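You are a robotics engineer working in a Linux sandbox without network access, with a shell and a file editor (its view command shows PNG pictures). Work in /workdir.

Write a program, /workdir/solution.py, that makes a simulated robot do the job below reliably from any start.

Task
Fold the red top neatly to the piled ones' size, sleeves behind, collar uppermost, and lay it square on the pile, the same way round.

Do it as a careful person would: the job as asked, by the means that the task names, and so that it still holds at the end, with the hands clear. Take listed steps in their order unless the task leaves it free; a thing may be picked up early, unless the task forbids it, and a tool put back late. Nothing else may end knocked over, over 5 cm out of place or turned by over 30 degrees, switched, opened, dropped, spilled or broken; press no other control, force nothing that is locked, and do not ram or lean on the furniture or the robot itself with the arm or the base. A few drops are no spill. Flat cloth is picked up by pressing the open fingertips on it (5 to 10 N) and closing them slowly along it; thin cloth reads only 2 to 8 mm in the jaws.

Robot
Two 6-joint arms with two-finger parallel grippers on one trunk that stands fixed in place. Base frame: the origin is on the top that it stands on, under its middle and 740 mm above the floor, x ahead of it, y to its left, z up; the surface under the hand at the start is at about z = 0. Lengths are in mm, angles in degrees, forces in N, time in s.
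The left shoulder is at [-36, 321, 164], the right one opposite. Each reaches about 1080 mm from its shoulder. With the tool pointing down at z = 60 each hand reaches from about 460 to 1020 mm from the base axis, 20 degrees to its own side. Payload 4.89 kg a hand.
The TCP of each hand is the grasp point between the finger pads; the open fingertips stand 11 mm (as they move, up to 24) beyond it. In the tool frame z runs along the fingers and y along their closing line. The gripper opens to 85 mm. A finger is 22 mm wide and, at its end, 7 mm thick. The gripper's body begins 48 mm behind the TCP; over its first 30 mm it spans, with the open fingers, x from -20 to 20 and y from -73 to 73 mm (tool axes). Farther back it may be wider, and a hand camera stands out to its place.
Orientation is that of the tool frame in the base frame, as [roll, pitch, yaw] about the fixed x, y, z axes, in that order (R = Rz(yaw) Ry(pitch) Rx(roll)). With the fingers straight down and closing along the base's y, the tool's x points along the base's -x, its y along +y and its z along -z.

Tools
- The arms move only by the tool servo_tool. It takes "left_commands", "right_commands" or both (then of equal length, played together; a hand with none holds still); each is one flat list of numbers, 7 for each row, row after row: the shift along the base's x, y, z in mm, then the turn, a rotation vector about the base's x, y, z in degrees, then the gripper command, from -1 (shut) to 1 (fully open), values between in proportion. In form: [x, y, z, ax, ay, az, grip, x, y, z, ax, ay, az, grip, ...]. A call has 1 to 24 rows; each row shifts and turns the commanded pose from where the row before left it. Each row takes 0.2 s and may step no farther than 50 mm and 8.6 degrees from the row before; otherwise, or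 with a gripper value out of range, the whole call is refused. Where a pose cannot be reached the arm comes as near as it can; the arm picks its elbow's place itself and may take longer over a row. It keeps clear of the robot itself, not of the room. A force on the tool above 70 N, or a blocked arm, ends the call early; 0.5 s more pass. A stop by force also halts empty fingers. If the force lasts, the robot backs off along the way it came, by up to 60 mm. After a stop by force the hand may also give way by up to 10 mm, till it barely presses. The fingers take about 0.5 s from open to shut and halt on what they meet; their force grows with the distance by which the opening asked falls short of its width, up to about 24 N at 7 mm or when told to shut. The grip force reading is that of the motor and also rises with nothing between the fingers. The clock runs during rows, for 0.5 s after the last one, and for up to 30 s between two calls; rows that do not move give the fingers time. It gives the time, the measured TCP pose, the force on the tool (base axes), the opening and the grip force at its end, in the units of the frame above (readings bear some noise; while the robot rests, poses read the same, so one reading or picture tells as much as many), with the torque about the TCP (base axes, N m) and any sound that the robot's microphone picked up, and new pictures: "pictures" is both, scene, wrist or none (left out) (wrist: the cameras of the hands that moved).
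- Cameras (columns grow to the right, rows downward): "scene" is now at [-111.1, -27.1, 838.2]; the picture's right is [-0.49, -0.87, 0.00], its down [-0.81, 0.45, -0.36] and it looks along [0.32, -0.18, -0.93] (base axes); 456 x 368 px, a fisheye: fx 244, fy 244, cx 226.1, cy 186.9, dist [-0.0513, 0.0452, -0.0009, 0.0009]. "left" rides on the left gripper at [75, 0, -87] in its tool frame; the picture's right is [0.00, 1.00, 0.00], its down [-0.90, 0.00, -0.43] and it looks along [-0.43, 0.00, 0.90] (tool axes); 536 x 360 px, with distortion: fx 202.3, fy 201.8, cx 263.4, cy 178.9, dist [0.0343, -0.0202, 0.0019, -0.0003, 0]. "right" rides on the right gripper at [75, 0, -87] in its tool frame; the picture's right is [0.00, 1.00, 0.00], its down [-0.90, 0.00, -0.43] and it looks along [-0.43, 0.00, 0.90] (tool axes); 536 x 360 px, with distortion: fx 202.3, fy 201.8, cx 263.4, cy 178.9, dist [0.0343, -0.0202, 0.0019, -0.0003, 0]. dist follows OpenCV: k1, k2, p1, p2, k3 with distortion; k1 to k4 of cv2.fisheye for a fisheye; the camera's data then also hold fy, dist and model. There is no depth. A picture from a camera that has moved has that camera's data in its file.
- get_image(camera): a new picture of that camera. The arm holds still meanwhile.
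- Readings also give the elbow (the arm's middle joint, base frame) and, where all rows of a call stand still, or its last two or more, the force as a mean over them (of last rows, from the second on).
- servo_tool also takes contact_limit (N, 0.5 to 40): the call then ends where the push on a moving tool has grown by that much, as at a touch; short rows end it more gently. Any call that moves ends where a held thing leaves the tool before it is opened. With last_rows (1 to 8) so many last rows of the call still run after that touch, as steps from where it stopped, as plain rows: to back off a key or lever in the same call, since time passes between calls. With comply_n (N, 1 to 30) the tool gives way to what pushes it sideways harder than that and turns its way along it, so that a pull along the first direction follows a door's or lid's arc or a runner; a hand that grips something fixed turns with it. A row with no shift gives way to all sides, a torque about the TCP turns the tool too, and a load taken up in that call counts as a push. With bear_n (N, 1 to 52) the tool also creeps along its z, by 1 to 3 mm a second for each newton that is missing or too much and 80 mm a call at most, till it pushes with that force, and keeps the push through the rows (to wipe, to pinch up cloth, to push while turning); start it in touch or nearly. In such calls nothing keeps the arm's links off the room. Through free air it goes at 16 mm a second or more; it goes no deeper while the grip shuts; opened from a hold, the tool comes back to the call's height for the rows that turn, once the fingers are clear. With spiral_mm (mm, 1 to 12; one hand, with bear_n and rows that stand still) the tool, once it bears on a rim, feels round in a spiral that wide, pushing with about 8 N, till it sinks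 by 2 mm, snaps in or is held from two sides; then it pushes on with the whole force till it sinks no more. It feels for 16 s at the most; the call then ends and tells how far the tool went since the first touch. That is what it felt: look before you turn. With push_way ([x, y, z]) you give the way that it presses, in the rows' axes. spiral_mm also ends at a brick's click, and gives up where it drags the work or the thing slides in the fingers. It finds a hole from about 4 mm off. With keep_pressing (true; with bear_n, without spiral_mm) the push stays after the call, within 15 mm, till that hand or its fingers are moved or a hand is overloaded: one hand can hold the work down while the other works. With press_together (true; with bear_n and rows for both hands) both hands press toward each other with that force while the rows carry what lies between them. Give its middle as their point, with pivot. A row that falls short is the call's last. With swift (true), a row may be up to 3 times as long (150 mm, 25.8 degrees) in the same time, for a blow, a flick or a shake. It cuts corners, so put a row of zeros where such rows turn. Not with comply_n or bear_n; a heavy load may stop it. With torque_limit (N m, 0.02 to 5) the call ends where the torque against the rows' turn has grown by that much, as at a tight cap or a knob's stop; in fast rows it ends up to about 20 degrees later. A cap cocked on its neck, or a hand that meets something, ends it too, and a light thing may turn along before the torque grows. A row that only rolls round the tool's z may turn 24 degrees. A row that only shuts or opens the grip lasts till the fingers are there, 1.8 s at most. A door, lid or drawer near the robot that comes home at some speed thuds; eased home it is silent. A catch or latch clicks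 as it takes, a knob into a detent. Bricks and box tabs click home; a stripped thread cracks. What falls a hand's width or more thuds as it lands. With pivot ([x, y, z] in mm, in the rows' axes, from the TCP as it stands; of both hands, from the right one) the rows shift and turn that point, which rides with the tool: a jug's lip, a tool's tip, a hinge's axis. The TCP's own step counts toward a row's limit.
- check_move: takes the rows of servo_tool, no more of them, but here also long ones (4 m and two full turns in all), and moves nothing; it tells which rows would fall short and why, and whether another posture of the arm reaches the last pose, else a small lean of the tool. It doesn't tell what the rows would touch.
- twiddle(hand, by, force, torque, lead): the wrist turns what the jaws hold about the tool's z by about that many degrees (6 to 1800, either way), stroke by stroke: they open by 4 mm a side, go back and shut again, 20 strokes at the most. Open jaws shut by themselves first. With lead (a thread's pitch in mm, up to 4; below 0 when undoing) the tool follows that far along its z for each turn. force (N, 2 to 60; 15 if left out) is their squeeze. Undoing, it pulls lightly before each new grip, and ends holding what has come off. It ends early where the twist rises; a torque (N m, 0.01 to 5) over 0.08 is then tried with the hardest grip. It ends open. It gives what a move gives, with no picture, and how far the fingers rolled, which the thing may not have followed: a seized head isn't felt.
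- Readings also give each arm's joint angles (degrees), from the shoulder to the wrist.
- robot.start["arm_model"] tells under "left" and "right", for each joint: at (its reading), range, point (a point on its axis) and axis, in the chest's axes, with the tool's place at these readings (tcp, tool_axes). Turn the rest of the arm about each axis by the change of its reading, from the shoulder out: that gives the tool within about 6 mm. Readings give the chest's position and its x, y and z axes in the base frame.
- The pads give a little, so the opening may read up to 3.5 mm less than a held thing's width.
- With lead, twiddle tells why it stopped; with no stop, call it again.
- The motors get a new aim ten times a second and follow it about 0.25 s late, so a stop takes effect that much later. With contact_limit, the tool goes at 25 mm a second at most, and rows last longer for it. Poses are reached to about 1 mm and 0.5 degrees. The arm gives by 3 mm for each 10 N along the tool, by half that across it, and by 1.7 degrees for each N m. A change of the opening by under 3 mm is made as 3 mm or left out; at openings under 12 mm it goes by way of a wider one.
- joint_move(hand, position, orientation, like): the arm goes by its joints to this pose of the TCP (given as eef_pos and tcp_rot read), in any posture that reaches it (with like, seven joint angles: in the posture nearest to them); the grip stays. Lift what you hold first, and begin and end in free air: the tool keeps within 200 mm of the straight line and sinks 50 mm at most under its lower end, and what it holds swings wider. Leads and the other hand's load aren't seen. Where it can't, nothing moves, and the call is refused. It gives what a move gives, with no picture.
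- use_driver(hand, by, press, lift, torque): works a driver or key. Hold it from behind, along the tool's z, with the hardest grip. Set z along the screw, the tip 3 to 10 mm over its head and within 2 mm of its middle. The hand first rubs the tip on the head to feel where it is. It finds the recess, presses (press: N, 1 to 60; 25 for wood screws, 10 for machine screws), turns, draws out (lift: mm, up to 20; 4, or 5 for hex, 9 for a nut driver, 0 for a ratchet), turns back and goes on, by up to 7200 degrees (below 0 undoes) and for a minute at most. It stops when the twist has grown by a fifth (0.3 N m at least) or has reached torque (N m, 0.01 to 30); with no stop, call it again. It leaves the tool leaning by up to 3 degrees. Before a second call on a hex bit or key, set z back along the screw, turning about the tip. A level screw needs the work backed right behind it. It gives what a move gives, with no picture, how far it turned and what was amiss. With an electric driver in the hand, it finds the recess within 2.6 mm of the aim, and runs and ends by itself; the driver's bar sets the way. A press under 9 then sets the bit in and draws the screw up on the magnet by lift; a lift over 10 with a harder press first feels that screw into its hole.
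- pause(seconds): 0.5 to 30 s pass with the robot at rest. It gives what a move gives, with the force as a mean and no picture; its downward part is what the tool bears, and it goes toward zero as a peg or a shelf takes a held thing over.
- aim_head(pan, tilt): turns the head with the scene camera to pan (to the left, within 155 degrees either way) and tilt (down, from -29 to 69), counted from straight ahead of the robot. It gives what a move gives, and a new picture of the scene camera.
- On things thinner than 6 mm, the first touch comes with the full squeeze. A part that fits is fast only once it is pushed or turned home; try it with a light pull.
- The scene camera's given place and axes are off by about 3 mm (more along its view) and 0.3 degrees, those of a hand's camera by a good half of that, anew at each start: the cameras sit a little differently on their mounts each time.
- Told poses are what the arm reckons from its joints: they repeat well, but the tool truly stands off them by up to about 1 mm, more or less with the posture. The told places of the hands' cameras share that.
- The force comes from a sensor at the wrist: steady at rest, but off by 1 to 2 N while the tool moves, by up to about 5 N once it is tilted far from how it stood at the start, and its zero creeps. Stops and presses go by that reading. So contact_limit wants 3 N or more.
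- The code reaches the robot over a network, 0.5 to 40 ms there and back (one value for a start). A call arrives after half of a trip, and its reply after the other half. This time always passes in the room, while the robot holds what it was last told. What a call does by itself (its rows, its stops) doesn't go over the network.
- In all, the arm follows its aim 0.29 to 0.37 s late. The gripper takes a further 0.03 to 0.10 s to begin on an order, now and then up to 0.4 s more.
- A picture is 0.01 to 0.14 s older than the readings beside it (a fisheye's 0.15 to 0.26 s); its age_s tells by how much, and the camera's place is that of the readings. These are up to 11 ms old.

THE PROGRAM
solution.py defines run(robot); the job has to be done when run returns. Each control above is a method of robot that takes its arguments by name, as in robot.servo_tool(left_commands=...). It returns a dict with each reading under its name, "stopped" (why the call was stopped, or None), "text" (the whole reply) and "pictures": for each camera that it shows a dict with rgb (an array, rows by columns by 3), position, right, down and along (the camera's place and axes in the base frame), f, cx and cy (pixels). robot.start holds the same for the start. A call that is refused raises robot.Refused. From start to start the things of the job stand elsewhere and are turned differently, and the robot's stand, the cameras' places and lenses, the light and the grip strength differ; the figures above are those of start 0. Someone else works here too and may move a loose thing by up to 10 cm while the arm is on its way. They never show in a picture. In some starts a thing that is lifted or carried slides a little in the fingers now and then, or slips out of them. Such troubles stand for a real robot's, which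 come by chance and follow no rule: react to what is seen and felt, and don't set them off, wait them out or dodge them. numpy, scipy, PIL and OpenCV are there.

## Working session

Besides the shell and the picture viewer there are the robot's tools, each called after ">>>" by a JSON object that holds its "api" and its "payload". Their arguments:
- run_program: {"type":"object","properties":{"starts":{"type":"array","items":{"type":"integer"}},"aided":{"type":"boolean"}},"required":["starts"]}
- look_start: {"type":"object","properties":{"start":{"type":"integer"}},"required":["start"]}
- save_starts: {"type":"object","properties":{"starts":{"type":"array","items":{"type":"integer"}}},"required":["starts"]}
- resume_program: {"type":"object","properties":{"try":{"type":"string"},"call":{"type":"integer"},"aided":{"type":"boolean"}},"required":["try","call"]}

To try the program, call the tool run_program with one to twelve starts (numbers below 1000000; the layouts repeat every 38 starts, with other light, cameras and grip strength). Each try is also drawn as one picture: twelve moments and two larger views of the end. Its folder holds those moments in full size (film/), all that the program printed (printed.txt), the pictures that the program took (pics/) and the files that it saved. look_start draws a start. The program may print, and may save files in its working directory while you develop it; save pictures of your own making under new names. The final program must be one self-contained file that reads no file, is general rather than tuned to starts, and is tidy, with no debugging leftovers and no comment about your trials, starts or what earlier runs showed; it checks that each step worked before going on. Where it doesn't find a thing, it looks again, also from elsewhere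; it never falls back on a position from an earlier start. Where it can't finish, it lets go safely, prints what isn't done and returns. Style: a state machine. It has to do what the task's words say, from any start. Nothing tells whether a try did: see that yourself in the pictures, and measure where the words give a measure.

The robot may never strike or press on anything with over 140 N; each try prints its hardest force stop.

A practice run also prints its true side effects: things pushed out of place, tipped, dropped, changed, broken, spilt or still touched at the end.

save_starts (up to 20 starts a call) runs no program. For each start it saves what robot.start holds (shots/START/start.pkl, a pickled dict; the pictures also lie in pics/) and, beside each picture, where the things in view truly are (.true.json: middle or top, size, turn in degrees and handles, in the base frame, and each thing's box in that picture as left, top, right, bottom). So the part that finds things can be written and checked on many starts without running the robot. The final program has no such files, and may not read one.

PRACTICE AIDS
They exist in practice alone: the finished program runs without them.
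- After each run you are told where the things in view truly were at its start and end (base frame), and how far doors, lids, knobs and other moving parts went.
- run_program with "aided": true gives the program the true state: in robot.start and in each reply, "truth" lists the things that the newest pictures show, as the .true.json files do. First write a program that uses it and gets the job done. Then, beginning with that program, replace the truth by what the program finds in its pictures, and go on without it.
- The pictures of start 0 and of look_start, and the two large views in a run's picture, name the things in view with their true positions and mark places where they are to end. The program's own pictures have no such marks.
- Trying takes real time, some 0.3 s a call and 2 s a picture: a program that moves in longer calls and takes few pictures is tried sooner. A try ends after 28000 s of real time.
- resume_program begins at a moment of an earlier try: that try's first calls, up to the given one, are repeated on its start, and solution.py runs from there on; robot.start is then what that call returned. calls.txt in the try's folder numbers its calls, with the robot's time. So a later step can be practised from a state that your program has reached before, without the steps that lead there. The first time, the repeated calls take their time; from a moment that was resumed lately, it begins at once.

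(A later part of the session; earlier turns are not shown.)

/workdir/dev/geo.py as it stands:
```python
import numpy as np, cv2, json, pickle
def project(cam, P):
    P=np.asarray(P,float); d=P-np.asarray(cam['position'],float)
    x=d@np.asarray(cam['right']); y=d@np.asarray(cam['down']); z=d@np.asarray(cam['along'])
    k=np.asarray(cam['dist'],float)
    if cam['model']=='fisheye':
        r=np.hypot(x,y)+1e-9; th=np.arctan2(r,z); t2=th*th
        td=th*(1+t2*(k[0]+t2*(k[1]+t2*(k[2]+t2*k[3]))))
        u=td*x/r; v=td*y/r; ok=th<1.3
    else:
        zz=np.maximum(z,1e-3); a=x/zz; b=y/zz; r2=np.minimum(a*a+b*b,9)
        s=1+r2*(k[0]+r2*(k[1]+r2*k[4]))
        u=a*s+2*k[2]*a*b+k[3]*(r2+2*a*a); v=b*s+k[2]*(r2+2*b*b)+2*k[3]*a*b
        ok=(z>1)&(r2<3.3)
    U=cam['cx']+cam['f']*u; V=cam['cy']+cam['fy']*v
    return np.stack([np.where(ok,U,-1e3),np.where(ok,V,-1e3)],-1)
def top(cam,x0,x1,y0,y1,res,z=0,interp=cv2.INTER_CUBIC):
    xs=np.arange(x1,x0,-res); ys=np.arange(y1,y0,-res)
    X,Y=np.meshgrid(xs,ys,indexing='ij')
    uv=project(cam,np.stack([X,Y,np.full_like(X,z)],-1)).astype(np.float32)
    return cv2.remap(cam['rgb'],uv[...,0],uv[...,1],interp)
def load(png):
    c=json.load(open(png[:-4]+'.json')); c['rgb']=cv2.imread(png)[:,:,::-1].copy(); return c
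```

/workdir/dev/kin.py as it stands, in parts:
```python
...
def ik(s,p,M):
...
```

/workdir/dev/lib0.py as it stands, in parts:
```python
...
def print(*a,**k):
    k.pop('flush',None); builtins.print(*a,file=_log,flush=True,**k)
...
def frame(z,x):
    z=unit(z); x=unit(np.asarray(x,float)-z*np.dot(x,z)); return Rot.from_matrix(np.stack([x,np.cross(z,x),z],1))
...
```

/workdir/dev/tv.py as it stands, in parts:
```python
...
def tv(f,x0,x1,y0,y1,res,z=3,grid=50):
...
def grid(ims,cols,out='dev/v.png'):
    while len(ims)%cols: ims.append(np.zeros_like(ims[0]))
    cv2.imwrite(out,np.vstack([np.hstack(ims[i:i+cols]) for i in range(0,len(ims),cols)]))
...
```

```bash
mkdir -p /workdir/src && cd /workdir && cat > src/a_base.py <<'E'
"""Fold the red top and lay it on the pile.

The top is shaken out by hanging it from its cuffs and then from its hem, laid face
down, folded in at the sides and in half, and carried to the pile. Lengths are in mm
and angles in degrees, in the base frame.
"""
import itertools
from dataclasses import dataclass, field, replace

import cv2
import numpy as np
from scipy import ndimage
from scipy.spatial.transform import Rotation

LEFT, RIGHT = 'left', 'right'
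HANDS = (LEFT, RIGHT)
SIDE = {LEFT: 1, RIGHT: -1}
OTHER = {LEFT: RIGHT, RIGHT: LEFT}


class Setback(Exception):
    """A step did not work."""


# ---------------------------------------------------------------- plane geometry

def toward(angle):
    return np.array([np.cos(np.radians(angle)), np.sin(np.radians(angle))])


def heading(vector):
    return float(np.degrees(np.arctan2(vector[1], vector[0])))


def wrap(angle, near=0.0, period=360.0):
    return (angle - near + period / 2) % period - period / 2 + near


def length(vector):
    return np.linalg.norm(vector, axis=-1)


def at(xy, z):
    return np.array([xy[0], xy[1], z], float)


@dataclass
class Frame:
    """Axes on the table: `along` the heading and `across` it, to the left."""
    origin: np.ndarray
    heading: float

    @property
    def axes(self):
        return np.array([toward(self.heading), toward(self.heading + 90)])

    def place(self, along, across=0.0):
        return self.origin + np.stack(np.broadcast_arrays(along, across), -1) @ self.axes

    def local(self, xy):
        return (np.asarray(xy)[..., :2] - self.origin) @ self.axes.T

    def moved(self, along=0.0, across=0.0, turn=0.0):
        return Frame(self.place(along, across), self.heading + turn)


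# ---------------------------------------------------------------- model of the robot

ARM_BASE = np.array([60.0, 420.0, 164.0])
UPPER_ARM, FOREARM, WRIST_LINK, TOOL_LENGTH = 425.0, 392.0, 100.0, 242.0
RADIUS = dict(fingers=32, body=56, flange=52, camera=32, wrist=60, knuckle=60, forearm=55,
              elbow=75, upper=78, shoulder=88, base=92, pole=28, foot=45)
TRUNK = dict(pole=((0, 0, 100), (-160, 0, 800)), foot=((-45, 0, 60), (45, 0, 60)))
HAND_PARTS = ('fingers', 'body', 'flange', 'camera', 'wrist', 'knuckle')
SELF_PAIRS = (list(itertools.product(HAND_PARTS, ('upper', 'shoulder', 'base')))
              + list(itertools.product(('fingers', 'body', 'camera'), ('forearm',)))
              + list(itertools.product(HAND_PARTS + ('forearm', 'elbow', 'upper'), ('pole',)))
              + list(itertools.product(HAND_PARTS, ('foot',))))
ARM_PAIRS = list(itertools.product(HAND_PARTS + ('forearm',), HAND_PARTS + ('forearm', 'elbow')))


def finger_reach(width):
    """How far the fingertips stand beyond the TCP at this opening."""
    return np.sqrt(57.5 ** 2 - (width / 2 - 5) ** 2) - 33.2


def tool_turn(yaw, leans):
    """Fingers down and closing across `yaw`, the wrist then tipped toward each lean."""
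    leans = np.atleast_2d(leans)
    tip = Rotation.from_rotvec(np.c_[-leans[:, 1], leans[:, 0], 0 * leans[:, 0]], degrees=True)
    return tip.as_matrix() @ Rotation.from_euler('yz', [180, yaw], degrees=True).as_matrix()


def tcp_for(point, turns, width):
    """The TCP that puts the lowest corner of the fingertips at the height of `point`."""
    tcp = point - turns[..., 2] * finger_reach(width)
    tcp[..., 2] += 11 * abs(turns[..., 2, 0]) + (width / 2 + 3) * abs(turns[..., 2, 1])
    return tcp


def dot(a, b):
    return a[0] * b[0] + a[1] * b[1] + a[2] * b[2]


def link_distance(one, two):
    u, v, w = one[1] - one[0], two[1] - two[0], one[0] - two[0]
    uu, uv, vv, uw, vw = dot(u, u), dot(u, v), dot(v, v), dot(u, w), dot(v, w)
    s = np.clip((uv * vw - vv * uw) / (uu * vv - uv * uv + 1), 0, 1)
    t = np.clip((uv * s + vw) / vv, 0, 1)
    s = np.clip((uv * t - uw) / uu, 0, 1)
    gap = w + s * u - t * v
    return np.sqrt(dot(gap, gap))


def posture(hand, tcps, turns):
    """Joint angles, room left in the joints (mm) and link segments for many tool poses."""
    mirror = np.array([[1], [SIDE[hand]], [1]], np.float32)
    tcp, x, z = (v.T.astype(np.float32) * mirror for v in (tcps, turns[:, :, 0], turns[:, :, 2]))
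    base, up = ARM_BASE.astype(np.float32)[:, None], np.float32([[0], [0], [1]])
    wrist = tcp - TOOL_LENGTH * z
    radius = np.hypot(*(wrist - base)[:2])
    pan = -np.arctan2(wrist[1] - base[1], wrist[0] - base[0]) - np.arcsin(np.minimum(134 / radius, 1))
    ahead = np.array([np.cos(pan), -np.sin(pan), 0 * pan])
    outward = np.array([np.sin(pan), np.cos(pan), 0 * pan])
    link = np.cross(z, outward, axis=0)
    sine = np.sqrt(dot(link, link))
    link = link / (sine + 1e-6)
    knuckle = wrist - WRIST_LINK * link
    far, high = dot(knuckle - base, ahead), knuckle[2] - base[2]
    span = np.hypot(far, high)
    bend = np.arccos(np.clip((span ** 2 - UPPER_ARM ** 2 - FOREARM ** 2) / (2 * UPPER_ARM * FOREARM), -1, 1))
    lift = np.arctan2(far, high) - np.arctan2(FOREARM * np.sin(bend), UPPER_ARM + FOREARM * np.cos(bend))
    elbow = base + UPPER_ARM * (np.sin(lift) * ahead + np.cos(lift) * up)
    joints = np.degrees([pan, lift, bend, np.arctan2(link[2], dot(link, ahead)) + lift + bend,
                         np.arctan2(sine, dot(z, outward)),
                         np.arctan2(dot(np.cross(link, x, axis=0), z), -dot(link, x))])
    joints[3] = wrap(joints[3], 103)
    room = np.min([radius - 160, UPPER_ARM + FOREARM - 5 - span, 3 * (160 - joints[2]),
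                   3 * (joints[1] + 90), 3 * (165 - abs(joints[3] - 103)),
                   3 * (78 - abs(joints[4] - 90)), 3 * (174 - abs(joints[5]))], 0)
    camera, shoulder, hub = tcp + 75 * x, base - 138 * outward, base + 0 * tcp
    links = dict(fingers=(tcp + 15 * z, tcp - 50 * z), body=(tcp - 60 * z, tcp - 130 * z),
                 flange=(tcp - 170 * z, wrist), camera=(camera - 87 * z, camera - 95 * z),
                 wrist=(wrist, knuckle), knuckle=(knuckle, knuckle + 127 * outward),
                 forearm=(knuckle + 127 * outward, elbow - 7 * outward),
                 elbow=(elbow - 138 * outward, elbow - 7 * outward),
                 upper=(shoulder, elbow - 138 * outward), shoulder=(hub, shoulder),
                 base=(hub, hub * (1 - up)))
    return joints, room, {name: np.array(ends) * mirror for name, ends in links.items()}


def clearance(one, two, pairs):
    return np.min([link_distance(one[a], two[b]) - RADIUS[a] - RADIUS[b] for a, b in pairs], 0)


# ---------------------------------------------------------------- the room

@dataclass
class Edge:
    """An edge of the table; `normal` points off it."""
    normal: np.ndarray
    offset: float
    walled: bool

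    def inside(self, xy):
        return self.offset - np.asarray(xy) @ self.normal


@dataclass
class Pile:
    """The top of the pile; the frame's heading runs from the fold to the collar."""
    frame: Frame
    length: float
    width: float
    height: float

    def distance(self, xy):
        beyond = abs(self.frame.local(xy)) - [self.length / 2, self.width / 2]
        return length(np.maximum(beyond, 0)) + np.minimum(beyond.max(-1), 0)


@dataclass
class Room:
    edges: list = field(default_factory=list)
    pile: Pile = None
    pan_limit: dict = field(default_factory=lambda: dict.fromkeys(HANDS, 150.0))

    def on_table(self, xy):
        return np.min([edge.inside(xy) for edge in self.edges], 0)

    def off_robot(self, xy):
        xy = np.asarray(xy)
        foot = np.hypot(xy[..., 0] - np.clip(xy[..., 0], -45, 45), xy[..., 1]) - RADIUS['foot']
        return np.minimum(foot, np.hypot(xy[..., 0] - ARM_BASE[0], abs(xy[..., 1]) - ARM_BASE[1]) - 85)

    def free(self, xy):
        """Distance from a place on the table to whatever bounds the work space."""
        return np.min([self.on_table(xy), self.off_robot(xy), self.pile.distance(xy)], 0)

    def gap(self, hand, joints, links):
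        gaps = [4 * (self.pan_limit[hand] - joints[0])]
        for name, radius in (('body', 28), ('flange', 48), ('camera', 26), ('wrist', 58), ('knuckle', 58)):
            for end in links[name]:
                gap = end[2] - radius
                if self.pile is not None:
                    beside = np.maximum(self.pile.distance(end[:2].T), 0)
                    gap = np.minimum(gap, np.hypot(beside, np.maximum(end[2] - self.pile.height, 0)) - radius)
                gaps.append(gap)
        for edge in self.edges:
            if edge.walled:
                gaps += [edge.inside(links[name][1][:2].T) + 25 - RADIUS[name]
                         for name in HAND_PARTS + ('elbow', 'upper')]
        return np.min(gaps, 0)


# ---------------------------------------------------------------- motion planning

LEVEL, FREE, ANY = 'level', 'free', 'any'
LEAN_GRID = np.array([(7.5 * i + 3.75 * (j % 2), 6.5 * j) for i in range(-12, 13) for j in range(-13, 14)])
LEAN_GRID = LEAN_GRID[length(LEAN_GRID) < 84]


@dataclass
class Way:
    """A waypoint of the fingertips. The planner picks the wrist's lean: with the closing
    line LEVEL, moderately FREE, or ANY; a vector fixes it."""
    point: np.ndarray
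    yaw: float
    lean: object = FREE
    width: float = 0.0
    speed: float = 48.0
    rows: int = 1

    def leans(self):
        if not isinstance(self.lean, str):
            return np.array([self.lean], float)
        if self.lean == LEVEL:
            return np.arange(-60, 66, 5)[:, None] * toward(self.yaw)
        return LEAN_GRID if self.lean == ANY else LEAN_GRID[length(LEAN_GRID) < 62]


def refine(tracks, spacing=90.0, turn=30.0):
    """Add waypoints, in step for both hands, so that none lies far from the one before."""
    fine = {hand: [ways[0]] for hand, ways in tracks.items()}
    for i in range(1, len(next(iter(tracks.values())))):
        legs = {hand: ways[i - 1:i + 1] for hand, ways in tracks.items()}
        parts = int(np.ceil(max(max(length(b.point - a.point) / spacing, abs(b.yaw - a.yaw) / turn, 1)
                                for a, b in legs.values())))
        for hand, (a, b) in legs.items():
            lean = ANY if any(isinstance(w.lean, str) and w.lean == ANY for w in (a, b)) else FREE
            fine[hand] += [Way(a.point + (b.point - a.point) * f, a.yaw + (b.yaw - a.yaw) * f, lean,
                               a.width + (b.width - a.width) * f, b.speed)
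                           for f in np.arange(1, parts) / parts] + [b]
    return fine


def tightness(gap):
    return (np.maximum(22 - gap, 0) / 8) ** 2 + 30 * np.maximum(4 - gap, 0) ** 0.5


class Track:
    """All the leans that one hand may take along its waypoints, and what each costs."""

    def __init__(self, room, hand, ways):
        self.hand, self.ways = hand, ways
        leans = [way.leans() for way in ways]
        turns = [tool_turn(way.yaw, lean) for way, lean in zip(ways, leans)]
        tcps = np.concatenate([tcp_for(way.point, turn, way.width) for way, turn in zip(ways, turns)])
        stage = np.repeat(np.arange(len(ways)), [len(lean) for lean in leans])
        leans, turns = np.concatenate(leans), np.concatenate(turns)
        joints, slack, links = posture(hand, tcps, turns)
        trunk = {name: np.float32(ends)[:, :, None] for name, ends in TRUNK.items()}
        gap = np.min([slack, room.gap(hand, joints, links), clearance(links, {**links, **trunk}, SELF_PAIRS)], 0)
        best = np.array([gap[stage == i].max() for i in range(len(ways))])
        keep = gap >= np.minimum(best[stage] - 20, 0)
        self.stage, self.leans, self.gap, self.joints = stage[keep], leans[keep], gap[keep], joints.T[keep]
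        self.links = {name: ends[..., keep] for name, ends in links.items()}
        self.cost = (length(self.leans) / 40) ** 2 + 2 * turns[keep, 2, 1] ** 2 + tightness(self.gap)
        self.groups = [np.flatnonzero(self.stage == i) for i in range(len(ways))]
        self.steps = [self.step_cost(a, b) for a, b in zip(self.groups, self.groups[1:])]

    def step_cost(self, a, b):
        tip = ((self.leans[a, None] - self.leans[b]) ** 2).sum(-1)
        jump = abs(self.joints[a, None, 3::2] - self.joints[b, 3::2]).max(-1)
        return tip / 200 + np.maximum(jump - 60, 0) ** 2 / 20

    def solve(self, rival=None):
        """The cheapest choice of leans, given the other arm's links at each waypoint."""
        cost, gap = self.cost, self.gap
        if rival is not None:
            stage = np.minimum(self.stage, rival['wrist'].shape[-1] - 1)
            apart = clearance(self.links, {name: ends[..., stage] for name, ends in rival.items()}, ARM_PAIRS)
            cost, gap = cost + tightness(apart), np.minimum(gap, apart)
        total, back = cost[self.groups[0]], []
        for step, group in zip(self.steps, self.groups[1:]):
            through = total[:, None] + step
            back.append(through.argmin(0))
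            total = through.min(0) + cost[group]
        choice = [total.argmin()]
        for pointers in reversed(back):
            choice.append(pointers[choice[-1]])
        picks = np.array([group[i] for group, i in zip(self.groups, reversed(choice))])
        wraps = len(picks) > 1 and abs(np.diff(self.joints[picks], axis=0)).max() > 120
        return Plan({self.hand: [replace(way, lean=self.leans[i]) for way, i in zip(self.ways, picks)]},
                    total.min(), -99.0 if wraps else gap[picks].min(),
                    {name: ends[..., picks] for name, ends in self.links.items()})


@dataclass
class Plan:
    ways: dict
    cost: float
    gap: float
    links: dict = None

    @property
    def sound(self):
        return self.gap > -4


def plan_together(left, right):
    """Let two tracks give way to each other in turn."""
    best = None
    for first, second in ((left, right), (right, left)):
        two = second.solve(first.solve().links)
        one = first.solve(two.links)
        two = second.solve(one.links)
        plan = Plan({**one.ways, **two.ways}, one.cost + two.cost, min(one.gap, two.gap))
        if best is None or plan.cost < best.cost:
            best = plan
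        if best.gap > 10:
            break
    return best


def flipped(ways, turn):
    return [replace(way, yaw=way.yaw + turn) for way in ways]


def plan_tracks(room, tracks, rival=None, flips=(0,)):
    """Plan the tracks of one or both hands; `flips` are the turns of the grip to try."""
    options = {hand: [Track(room, hand, flipped(ways, turn)) for turn in flips] for hand, ways in tracks.items()}
    if len(options) == 1:
        return min((track.solve(rival) for track in next(iter(options.values()))), key=lambda plan: plan.cost)
    alone = {track: track.solve().cost for hand in HANDS for track in options[hand]}
    best = None
    for pair in sorted(itertools.product(options[LEFT], options[RIGHT]), key=lambda p: alone[p[0]] + alone[p[1]]):
        if best is None or alone[pair[0]] + alone[pair[1]] < 0.8 * best.cost:
            plan = plan_together(*pair)
            best = plan if best is None or plan.cost < best.cost else best
    return best
E
cat > dev/rooms.py <<'E'
import sys,json,numpy as np
exec(open('/workdir/src/a_base.py').read())
FAR={1,6,8,10,15,24,25,29,33,35,36,37}
def true_room(s):
    th={t['name']:t for t in json.load(open(f'/workdir/shots/{s}/pics/000_scene.true.json'))['things']}
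    b=th['folded blue thermal top']; r=Room(pile=Pile(Frame(np.array(b['centre'][:2]),b['yaw']+90),204,203,52))
    if s in (0,21): r.edges=[Edge(toward(0),800,True),Edge(toward(90),470,False),Edge(toward(180),40,False)]
    else:
        e=443 if s in FAR else 392
        r.edges=[Edge(toward(45),e,False),Edge(toward(225),800-e,True),Edge(toward(-45),800,False)]
    st=th.get('brush stand')
    if st:
        d=np.array(st['centre'][:2])-[60,420]
        if length(d)<228: r.pan_limit[LEFT]=np.degrees(np.arctan2(-d[0],-d[1]))-17.5
    return r,th
if __name__=='__main__':
    for s in range(38):
        r,th=true_room(s); print(s,th.get('brush stand',{}).get('centre'),round(r.pan_limit[LEFT]),end=' | ')
E
python3 dev/rooms.py
cat > dev/t1.py <<'E'
import sys,time; sys.path.insert(0,'dev')
exec(open('dev/rooms.py').read().split("if __name__")[0])
import kin
rng=np.random.default_rng(0)
T=tool_turn(30,rng.normal(size=(5,2))*20); p=np.array([[400,50,100.]]*5)
for h in HANDS: print(abs(posture(h,p,T)[0].T-kin.ik(SIDE[h],p,T)[0]).max(0))
r,_=true_room(2)
f=Frame(np.array([200,100.]),-45)
tr={h:[Way(at(f.place(a,SIDE[h]*70),z),45,m) for a,z,m in ((380,0,LEVEL),(200,150,FREE),(0,20,FREE))] for h in HANDS}
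t=time.time(); P=plan_tracks(r,refine(tr),flips=(0,180)); print(time.time()-t,P.cost,P.gap)
for h in HANDS: print([(w.yaw,w.lean.round().tolist()) for w in P.ways[h]])
E
python3 dev/t1.py
```

```text
0 [260.0, -590.0, 66.0] 150 | 1 None 150 | 2 None 150 | 3 None 150 | 4 None 150 | 5 None 150 | 6 None 150 | 7 None 150 | 8 None 150 | 9 None 150 | 10 None 150 | 11 None 150 | 12 None 150 | 13 None 150 | 14 None 150 | 15 None 150 | 16 None 150 | 17 None 150 | 18 None 150 | 19 None 150 | 20 None 150 | 21 [260.0, -590.0, 66.0] 150 | 22 None 150 | 23 None 150 | 24 None 150 | 25 None 150 | 26 None 150 | 27 None 150 | 28 None 150 | 29 None 150 | 30 None 150 | 31 None 150 | 32 None 150 | 33 None 150 | 34 None 150 | 35 None 150 | 36 None 150 | 37 None 150 | [2.67818147e-06 2.35451020e-02 1.40467292e-02 3.64566733e-02
 5.73635050e-06 3.64843449e-06]
[6.52361756e-06 2.62531531e-02 1.36353540e-02 3.50395374e-02
 8.50136961e-06 7.45969299e-06]
0.18640661239624023 10.450331943305526 4.714927673339844
[(225, [7.0, 7.0]), (np.float64(225.0), [11.0, 6.0]), (np.float64(225.0), [11.0, 6.0]), (225, [11.0, 6.0]), (np.float64(225.0), [11.0, 6.0]), (np.float64(225.0), [11.0, 6.0]), (225, [11.0, 6.0])]
[(45, [4.0, 4.0]), (np.float64(45.0), [4.0, 6.0]), (np.float64(45.0), [4.0, 6.0]), (45, [4.0, 6.0]), (np.float64(45.0), [4.0, 6.0]), (np.float64(45.0), [4.0, 6.0]), (45, [4.0, 6.0])]
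```

```bash
cd /workdir && cat > dev/t2.py <<'E'
import sys; sys.path.insert(0,'dev')
from tv import *
grid([tv(f'shots/{s}/pics/000_scene.png',-600.,1000.,-1000.,700.,2.7,z=0,grid=200) for s in (2,10,21,30,4,35)],3)
E
python3 dev/t2.py
```

```text
(no output)
```

View /workdir/dev/v.png

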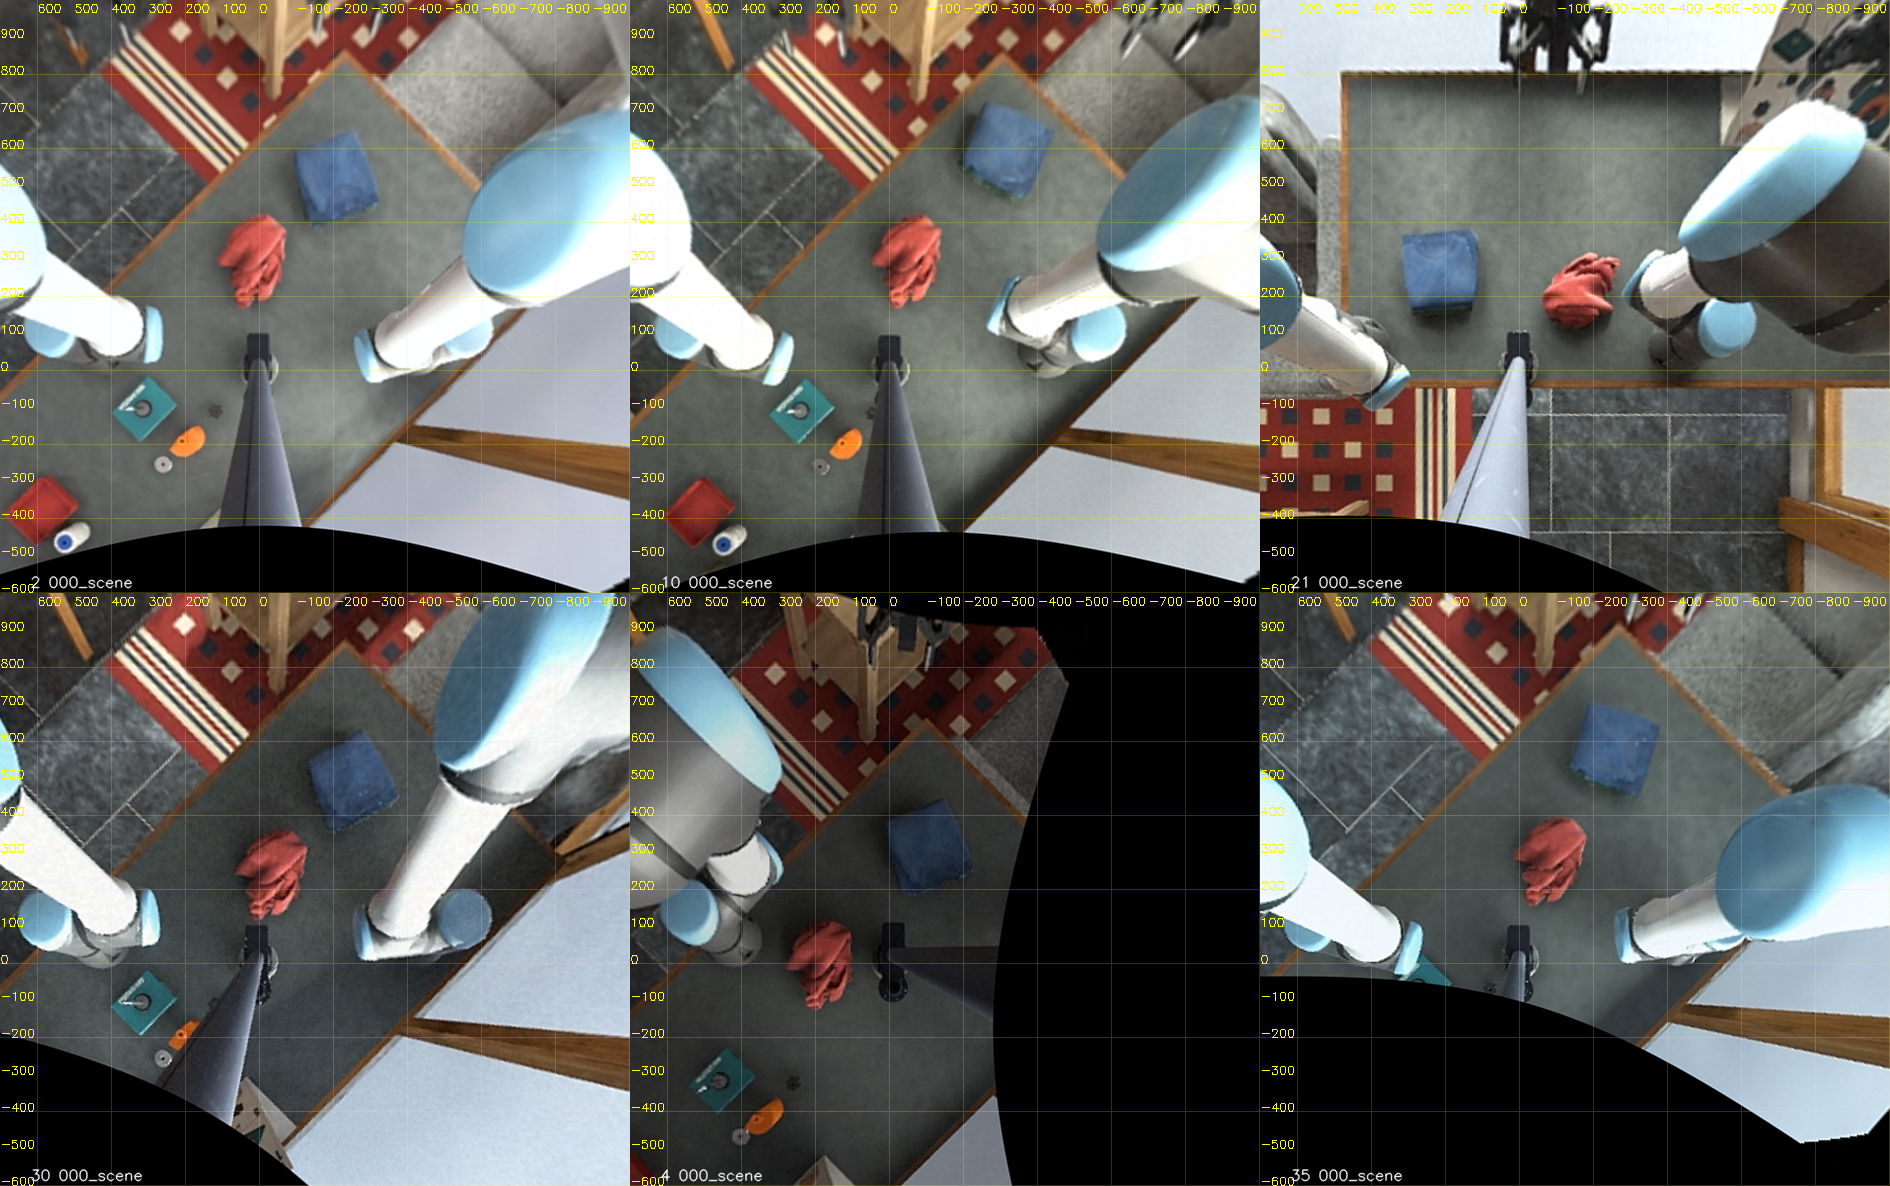

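```bash
cd /workdir && for s in 0 21 16 18 32 8; do ls runs/006_start$s/pics | grep right | tail -2 | head -1; done; cat > dev/t2.py <<'E'
import sys,glob; sys.path.insert(0,'dev')
from tv import *
fs=[sorted(glob.glob(f'runs/006_start{s}/pics/*scene.png'))[-3] for s in (0,21,16,18,32,8)]
grid([tv(f,0.,850.,-480.,480.,1.8,z=0,grid=100) for f in fs],3)
E
python3 dev/t2.py; grep -A1 -E "#[0-9]+ (T|lay)" runs/006_start21/log.txt | cut -c1-260 | tail -12
```

```text
018_right.json
024_right.json
018_right.json
024_right.json
024_right.json
018_right.json
#16 T real 441 t=38.3 ([459.4, 310.6, 520.6], [-0.8, -1.6, -0.3], 2.5, 'j1', -26.0) ([459.5, -271.0, 519.2], [0.5, 1.9, 0.4], 2.5, 'j1', -20.6) ['hardest press of base, trunk or arm so far: 46 N']
     T [[465.0, -255.0, 486.0], [455.0, 331.0, 509.0], [483.0, 171.0, 258.0], [458.0, -149.0, 239.0]] neck [479.0, 12.0, 185.0] c [463.0, 2.0, 337.0] 0.21 542.0
#17 T320 real 454 t=39.2 ([459.4, 340.6, 520.3], [-1.4, -1.6, -0.3], 2.5, 'j1', -30.0) ([459.5, -301.0, 519.1], [0.7, 1.7, 0.8], 2.5, 'j1', -24.7) ['hardest press of base, trunk or arm so far: 46 N']
     T [[464.0, -285.0, 485.0], [455.0, 361.0, 509.0], [471.0, 180.0, 268.0], [453.0, -146.0, 251.0]] neck [470.0, 18.0, 202.0] c [461.0, 6.0, 351.0] 0.21 541.0
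#18 T340 real 464 t=40.1 ([459.4, 360.0, 520.3], [-0.8, -1.6, -0.3], 2.5, 'j1', -32.5) ([459.7, -321.6, 519.0], [1.1, 2.1, 0.7], 2.5, 'j1', -27.5) ['hardest press of base, trunk or arm so far: 46 N']
     T [[464.0, -305.0, 485.0], [455.0, 381.0, 509.0], [471.0, 184.0, 277.0], [454.0, -145.0, 260.0]] neck [470.0, 21.0, 215.0] c [461.0, 7.0, 362.0] 0.21 541.0
#19 T355 real 473 t=41.1 ([459.2, 375.9, 520.2], [-0.6, -1.5, -0.2], 2.5, 'j1', -34.4) ([459.9, -336.4, 519.1], [0.6, 1.8, 0.4], 2.5, 'j1', -29.5) ['hardest press of base, trunk or arm so far: 46 N']
     T [[464.0, -321.0, 485.0], [455.0, 396.0, 509.0], [468.0, 186.0, 285.0], [453.0, -143.0, 269.0]] neck [467.0, 23.0, 226.0] c [462.0, 8.0, 372.0] 0.21 541.0
#20 T370 real 483 t=42.0 ([459.2, 390.3, 520.0], [-0.5, -1.6, -0.8], 2.5, 'j1', -36.2) ([459.9, -351.3, 519.1], [0.4, 2.2, 0.8], 2.5, 'j1', -31.3) ['hardest press of base, trunk or arm so far: 46 N']
     T [[464.0, -335.0, 485.0], [455.0, 411.0, 509.0], [469.0, 189.0, 294.0], [450.0, -142.0, 280.0]] neck [462.0, 25.0, 237.0] c [462.0, 9.0, 383.0] 0.2 541.0
#21 lay real 528 t=46.7 ([759.6, 390.6, 45.2], [-0.9, -0.5, 0.0], 2.5, 'j1', -21.1) ([759.9, -351.5, 43.9], [0.5, 1.2, 1.2], 2.5, 'j1', -18.0) ['the right wrist leant on something, up to 6 N', 'hardest press of base, trunk or arm so far: 46 N']
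     T [[762.0, -334.0, 10.0], [755.0, 411.0, 34.0], [568.0, 188.0, 1.0], [536.0, -139.0, 7.0]] neck [516.0, 31.0, 2.0] c [656.0, 10.0, 12.0] 0.53 68.0
```

View /workdir/dev/v.png

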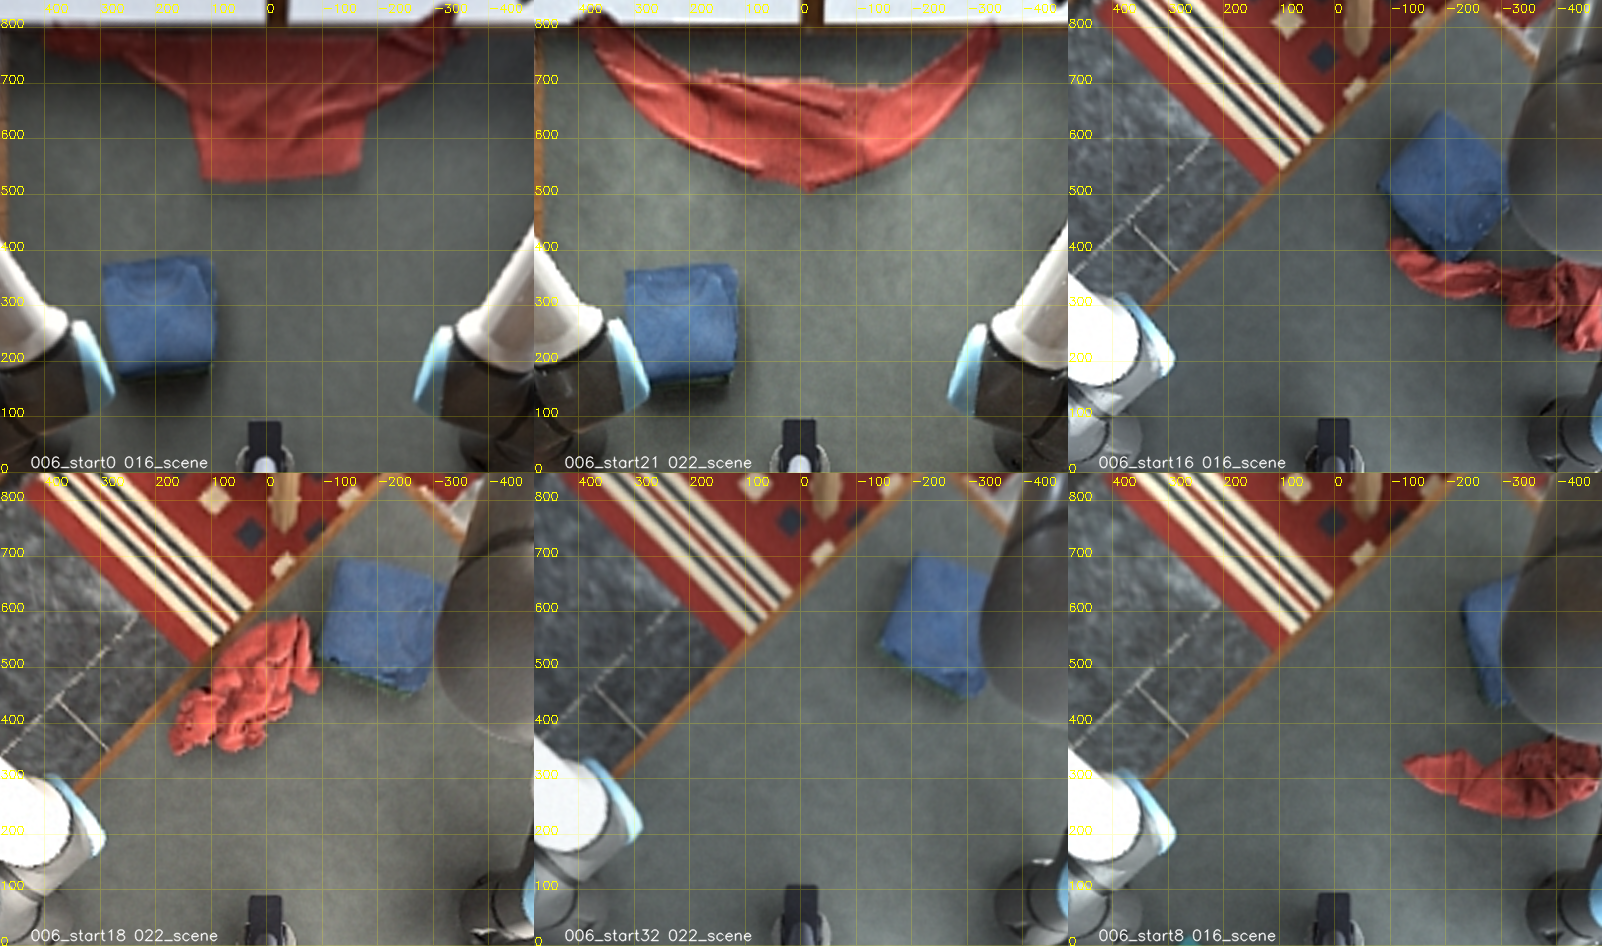

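```bash
cd /workdir && sed -i "s/^    st=th.get('brush stand')/    r.pan_limit[LEFT]=23 if s in (1,6,8,24,25,35) else 38 if s in (2,5,11,17,31,32) else 150\n    st=None/; s/^FAR=.*/FAR={1,5,6,8,10,11,17,24,25,29,31,32,33,35,36,37,15,18,19}/" dev/rooms.py && cat > dev/t3.py <<'E'
import sys,time; sys.path.insert(0,'dev')
exec(open('dev/rooms.py').read().split("if __name__")[0])
al,ac=np.meshgrid(np.linspace(0,415,9),[-105,0,105])
def ev(r,f,a,half,yaw,lean=LEVEL):
    return plan_tracks(r,{h:[Way(at(f.place(a,SIDE[h]*half),0),f.heading+yaw,lean,40)] for h in HANDS},flips=(0,180))
for s in map(int,sys.argv[1:]):
    r,_=true_room(s); print('layout',s,r.pile.frame,r.pan_limit[LEFT],r.edges[0].offset)
    for hd in (-90,-75,-60,-45,-30,-15,0):
        c=[]
        for x in range(100,400,20):
            for y in range(-60,320,20):
                f=Frame(np.array([x,y],float),hd); m=r.free(f.place(al,ac)).min()
                if m>0: c.append((m,f))
        out=[]
        for m,f in c[::max(1,len(c)//25)]:
            C=ev(r,f,385,70,90); H=max(ev(r,f,20,70,90).gap,ev(r,f,25,85,0).gap)
            out.append((round(min(m,C.gap+10,H+10)),f.origin.tolist(),round(m),round(float(C.gap)),round(float(H))))
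        out.sort(reverse=True); print('  ',hd,len(c),out[:2])
E
time python3 dev/t3.py 2 14 28 26 16 1 6 24 35
```

```text
layout 2 Frame(origin=array([ 490., -193.]), heading=203.0) 38 392
   -90 34 [(-3, [200.0, 240.0], 7, -13, 26), (-6, [200.0, 220.0], 7, -16, 21)]
   -75 28 [(12, [140.0, 260.0], 12, 20, 20), (4, [160.0, 260.0], 4, 18, 27)]
   -60 26 [(31, [120.0, 240.0], 35, 21, 22), (24, [120.0, 220.0], 24, 22, 22)]
   -45 18 [(37, [100.0, 240.0], 39, 27, 27), (33, [100.0, 220.0], 38, 29, 23)]
   -30 0 []
   -15 0 []
   0 0 []
layout 14 Frame(origin=array([ 433., -285.]), heading=228.0) 150 392
   -90 11 [(19, [220.0, 200.0], 21, 9, 30), (12, [220.0, 180.0], 12, 2, 34)]
   -75 14 [(23, [160.0, 220.0], 23, 15, 28), (18, [180.0, 220.0], 18, 19, 28)]
   -60 26 [(32, [120.0, 240.0], 36, 33, 22), (31, [160.0, 200.0], 31, 26, 22)]
   -45 28 [(37, [100.0, 240.0], 47, 35, 27), (33, [100.0, 220.0], 45, 35, 23)]
   -30 1 [(3, [100.0, 140.0], 3, 21, 0)]
   -15 0 []
   0 0 []
layout 28 Frame(origin=array([ 443., -219.]), heading=243.0) 150 392
   -90 12 [(7, [220.0, 220.0], 7, 6, 24), (7, [200.0, 240.0], 7, 21, 26)]
   -75 8 [(12, [140.0, 260.0], 12, 20, 20), (4, [160.0, 260.0], 4, 23, 27)]
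   -60 13 [(23, [100.0, 260.0], 28, 35, 13), (22, [140.0, 240.0], 22, 20, 25)]
   -45 12 [(32, [120.0, 240.0], 32, 33, 22), (30, [100.0, 260.0], 32, 35, 20)]
   -30 0 []
   -15 0 []
   0 0 []
layout 26 Frame(origin=array([ 509., -155.]), heading=203.0) 150 392
   -90 45 [(30, [240.0, 160.0], 31, 20, 33), (29, [220.0, 180.0], 29, 20, 34)]
   -75 51 [(21, [200.0, -40.0], 41, 11, 25), (20, [220.0, -20.0], 28, 10, 23)]
   -60 29 [(24, [160.0, -40.0], 26, 14, 21), (24, [140.0, -60.0], 54, 14, 22)]
   -45 14 [(37, [100.0, 240.0], 37, 35, 27), (30, [100.0, 260.0], 32, 35, 20)]
   -30 0 []
   -15 0 []
   0 0 []
layout 16 Frame(origin=array([ 482., -193.]), heading=231.0) 150 392
   -90 25 [(13, [220.0, 200.0], 15, 3, 30), (11, [240.0, 180.0], 11, 1, 33)]
   -75 16 [(19, [180.0, -60.0], 19, 10, 23), (18, [160.0, 240.0], 18, 15, 23)]
   -60 20 [(27, [120.0, 240.0], 27, 33, 22), (23, [100.0, 260.0], 28, 35, 13)]
   -45 17 [(37, [100.0, 240.0], 47, 35, 27), (33, [100.0, 220.0], 43, 35, 23)]
   -30 0 []
   -15 0 []
   0 0 []
layout 1 Frame(origin=array([ 568., -310.]), heading=208.0) 23 443
   -90 105 [(-42, [220.0, 300.0], 1, -52, 21), (-48, [240.0, 260.0], 15, -58, 30)]
   -75 97 [(-13, [240.0, 240.0], 13, -23, 33), (-15, [160.0, 280.0], 36, -25, 24)]
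   -60 101 [(30, [140.0, 300.0], 30, 20, 25), (25, [160.0, 260.0], 45, 15, 24)]
   -45 90 [(32, [180.0, 240.0], 41, 22, 23), (32, [140.0, 260.0], 55, 25, 22)]
   -30 39 [(28, [180.0, 100.0], 35, 21, 18), (24, [160.0, 120.0], 24, 19, 17)]
   -15 19 [(9, [160.0, 20.0], 17, 23, -1), (4, [160.0, 0.0], 4, 23, -2)]
   0 10 [(-17, [160.0, -60.0], 5, 20, -27), (-20, [100.0, 0.0], 5, 29, -30)]
layout 6 Frame(origin=array([ 511., -262.]), heading=246.0) 23 443
   -90 70 [(-42, [220.0, 300.0], 1, -52, 21), (-44, [260.0, 260.0], 1, -54, 29)]
   -75 49 [(-5, [180.0, 300.0], 13, -15, 26), (-8, [200.0, 280.0], 13, -18, 21)]
   -60 53 [(30, [140.0, 300.0], 30, 20, 25), (29, [160.0, 280.0], 30, 19, 28)]
   -45 51 [(32, [140.0, 260.0], 55, 25, 22), (32, [140.0, 220.0], 60, 23, 22)]
   -30 11 [(22, [100.0, 200.0], 22, 26, 13), (21, [120.0, 180.0], 22, 20, 11)]
   -15 1 [(-8, [120.0, 80.0], 3, 24, -18)]
   0 4 [(-20, [100.0, 0.0], 5, 25, -30), (-24, [120.0, -20.0], 5, 23, -34)]
layout 24 Frame(origin=array([ 513., -307.]), heading=244.0) 23 443
   -90 77 [(-42, [220.0, 300.0], 1, -52, 21), (-44, [260.0, 260.0], 1, -54, 29)]
   -75 58 [(-5, [180.0, 300.0], 13, -15, 26), (-8, [200.0, 280.0], 13, -18, 21)]
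   -60 68 [(30, [140.0, 300.0], 30, 20, 25), (26, [120.0, 280.0], 55, 17, 16)]
   -45 63 [(32, [200.0, 220.0], 41, 23, 22), (32, [180.0, 240.0], 41, 22, 23)]
   -30 20 [(22, [100.0, 200.0], 22, 26, 13), (21, [120.0, 180.0], 22, 20, 11)]
   -15 11 [(3, [180.0, 20.0], 3, 25, 8), (3, [160.0, 40.0], 3, 22, 0)]
   0 10 [(-17, [160.0, -60.0], 5, 20, -27), (-20, [100.0, 0.0], 5, 29, -30)]
layout 35 Frame(origin=array([ 538., -246.]), heading=256.0) 23 443
   -90 92 [(-42, [220.0, 300.0], 1, -52, 21), (-44, [260.0, 260.0], 1, -54, 29)]
   -75 69 [(-5, [180.0, 300.0], 13, -15, 26), (-8, [200.0, 280.0], 13, -18, 21)]
   -60 59 [(30, [140.0, 300.0], 30, 20, 25), (29, [160.0, 280.0], 30, 19, 28)]
   -45 52 [(32, [200.0, 220.0], 38, 23, 22), (32, [140.0, 260.0], 55, 25, 22)]
   -30 13 [(22, [100.0, 200.0], 22, 26, 13), (21, [120.0, 180.0], 22, 20, 11)]
   -15 1 [(-8, [120.0, 80.0], 1, 24, -18)]
   0 3 [(-20, [100.0, 0.0], 5, 25, -30), (-24, [120.0, -20.0], 2, 23, -34)]
real	1m36.126s
user	1m35.407s
sys	0m0.165s
```

```bash
cd /workdir && cat > dev/t4.py <<'E'
import sys,time; sys.path.insert(0,'dev')
exec(open('dev/rooms.py').read().split("if __name__")[0])
for s in range(38):
    r,_=true_room(s); f=r.pile.frame; o=[]
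    for a,sg in ((88,-1),(88,1),(-88,-1),(-88,1)):
        P=plan_tracks(r,{h:[Way(at(f.place(a,sg*SIDE[h]*65),62),f.heading+90,ANY,20)] for h in HANDS},flips=(0,180))
        o.append('%4d %3d/%3d'%(P.gap,*[length(P.ways[h][0].lean) for h in HANDS]))
    print(s,f.origin,f.heading,r.pan_limit[LEFT],' | '.join(o))
E
python3 dev/t4.py
```

```text
0 [266. 172.] 10.0 150   26   7/ 39 |   28   0/  7 |   25   0/ 52 |   25   7/ 13
1 [ 568. -310.] 208.0 23  -34  82/  0 |  -52  83/  7 |    7  73/  0 |  -12  82/ 34
2 [ 490. -193.] 203.0 38   20  46/  0 |   16  67/ 19 |   24  13/  0 |   21  27/ 39
3 [ 461. -234.] 198.0 150   25   0/  7 |   29   0/ 32 |   28   0/  7 |   19   7/ 27
4 [287. -84.] 204.0 150   20   0/ 19 |   23  19/ 15 |   28   0/  7 |   36   0/ 37
5 [ 564. -253.] 258.0 38   15  68/ 12 |   18  52/  0 |   21  22/  7 |   20  12/  7
6 [ 511. -262.] 246.0 23  -48  83/  0 |  -41  82/  0 |    9  73/  0 |    7  73/  0
7 [ 531. -181.] 241.0 150   22   0/ 19 |   27   0/ 22 |   26   0/ 15 |   24   7/ 25
8 [ 535. -323.] 206.0 23  -42  82/  0 |  -60  83/ 19 |    0  76/  0 |  -20  82/ 27
9 [ 547. -185.] 223.0 150   24   0/ 15 |   20   0/ 34 |   24   0/ 12 |   19   7/ 19
10 [ 569. -301.] 250.0 150   24   7/ 19 |   21  22/ 22 |   23   0/ 22 |   23   7/ 30
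11 [ 565. -275.] 222.0 38   16  60/  0 |   13  71/  0 |   23  19/  0 |   22  27/ 19
12 [ 509. -202.] 211.0 150   34   0/ 13 |   18  15/ 15 |   27   0/  7 |   24   0/ 32
13 [ 527. -185.] 215.0 150   33   0/ 13 |   20  19/ 12 |   26   0/  7 |   24   0/ 32
14 [ 433. -285.] 228.0 150   20   0/ 22 |   25   7/ 37 |   23   0/ 15 |   24   7/ 25
15 [ 493. -295.] 226.0 150   31   0/ 22 |   17  12/ 41 |   24   0/ 15 |   17   0/ 32
16 [ 482. -193.] 231.0 150   27   0/ 19 |   24   7/ 25 |   36   0/ 15 |   24   7/ 25
17 [ 497. -258.] 262.0 38    5  76/ 12 |   15  61/  0 |   21  34/ 19 |   19  19/  0
18 [ 549. -204.] 258.0 150   25   0/ 27 |   22   7/ 27 |   21   0/ 19 |   22   0/ 19
19 [ 505. -232.] 222.0 150   28   0/ 19 |   20   0/ 34 |   38   0/ 15 |   18  12/ 19
20 [ 563. -207.] 199.0 150   27   0/  7 |   24   0/ 32 |   28   0/  7 |   20   7/ 39
21 [251. 195.] 8.0 150   17   7/ 37 |   28   0/  7 |   20   0/ 49 |   24  13/ 19
22 [ 446. -233.] 225.0 150   24   0/ 19 |   18   7/ 27 |   35   0/ 15 |   24   7/ 25
23 [ 515. -223.] 209.0 150   33   0/ 13 |   20  12/ 22 |   26   0/  7 |   35   7/ 32
24 [ 513. -307.] 244.0 23  -58  83/  0 |  -51  83/  0 |   -2  79/  0 |   -3  79/  0
25 [ 671. -253.] 226.0 23  -13  83/  0 |  -23  82/  0 |   19  52/  0 |   15  68/ 12
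26 [ 509. -155.] 203.0 150   28   0/  7 |   31   7/ 27 |   28   0/  7 |   32   0/ 34
27 [ 476. -212.] 208.0 150   34   0/ 13 |   20  15/ 15 |   28   0/  7 |   29   0/ 32
28 [ 443. -219.] 243.0 150   23   0/ 25 |   33   0/ 27 |   29   0/ 19 |   22   0/ 22
29 [ 488. -341.] 225.0 150   19   0/ 22 |   16  19/ 52 |   31   0/ 19 |   21   7/ 46
30 [ 460. -234.] 210.0 150   24   0/ 13 |   23  25/ 12 |   24   0/  7 |   31   0/ 32
31 [ 572. -242.] 213.0 38   20  49/  0 |   14  60/ 12 |   24  13/  0 |   18  19/ 39
32 [ 530. -248.] 251.0 38   13  71/  7 |   17  61/  0 |   20  22/  7 |   19  15/ 15
33 [ 540. -259.] 221.0 150   27   0/ 19 |   20   7/ 46 |   35   0/ 15 |   21  15/ 25
34 [ 539. -199.] 195.0 150   28   0/  7 |   33   7/ 27 |   28   0/  7 |   19   7/ 34
35 [ 538. -246.] 256.0 23  -41  82/  0 |  -29  82/  0 |   13  71/  0 |   16  68/  0
36 [ 491. -358.] 252.0 150   22   7/ 19 |   22  27/ 41 |   20   0/ 22 |   21   0/ 19
37 [ 513. -289.] 197.0 150   35   0/ 13 |   24   7/ 38 |   26   0/  7 |   24  13/ 45
```

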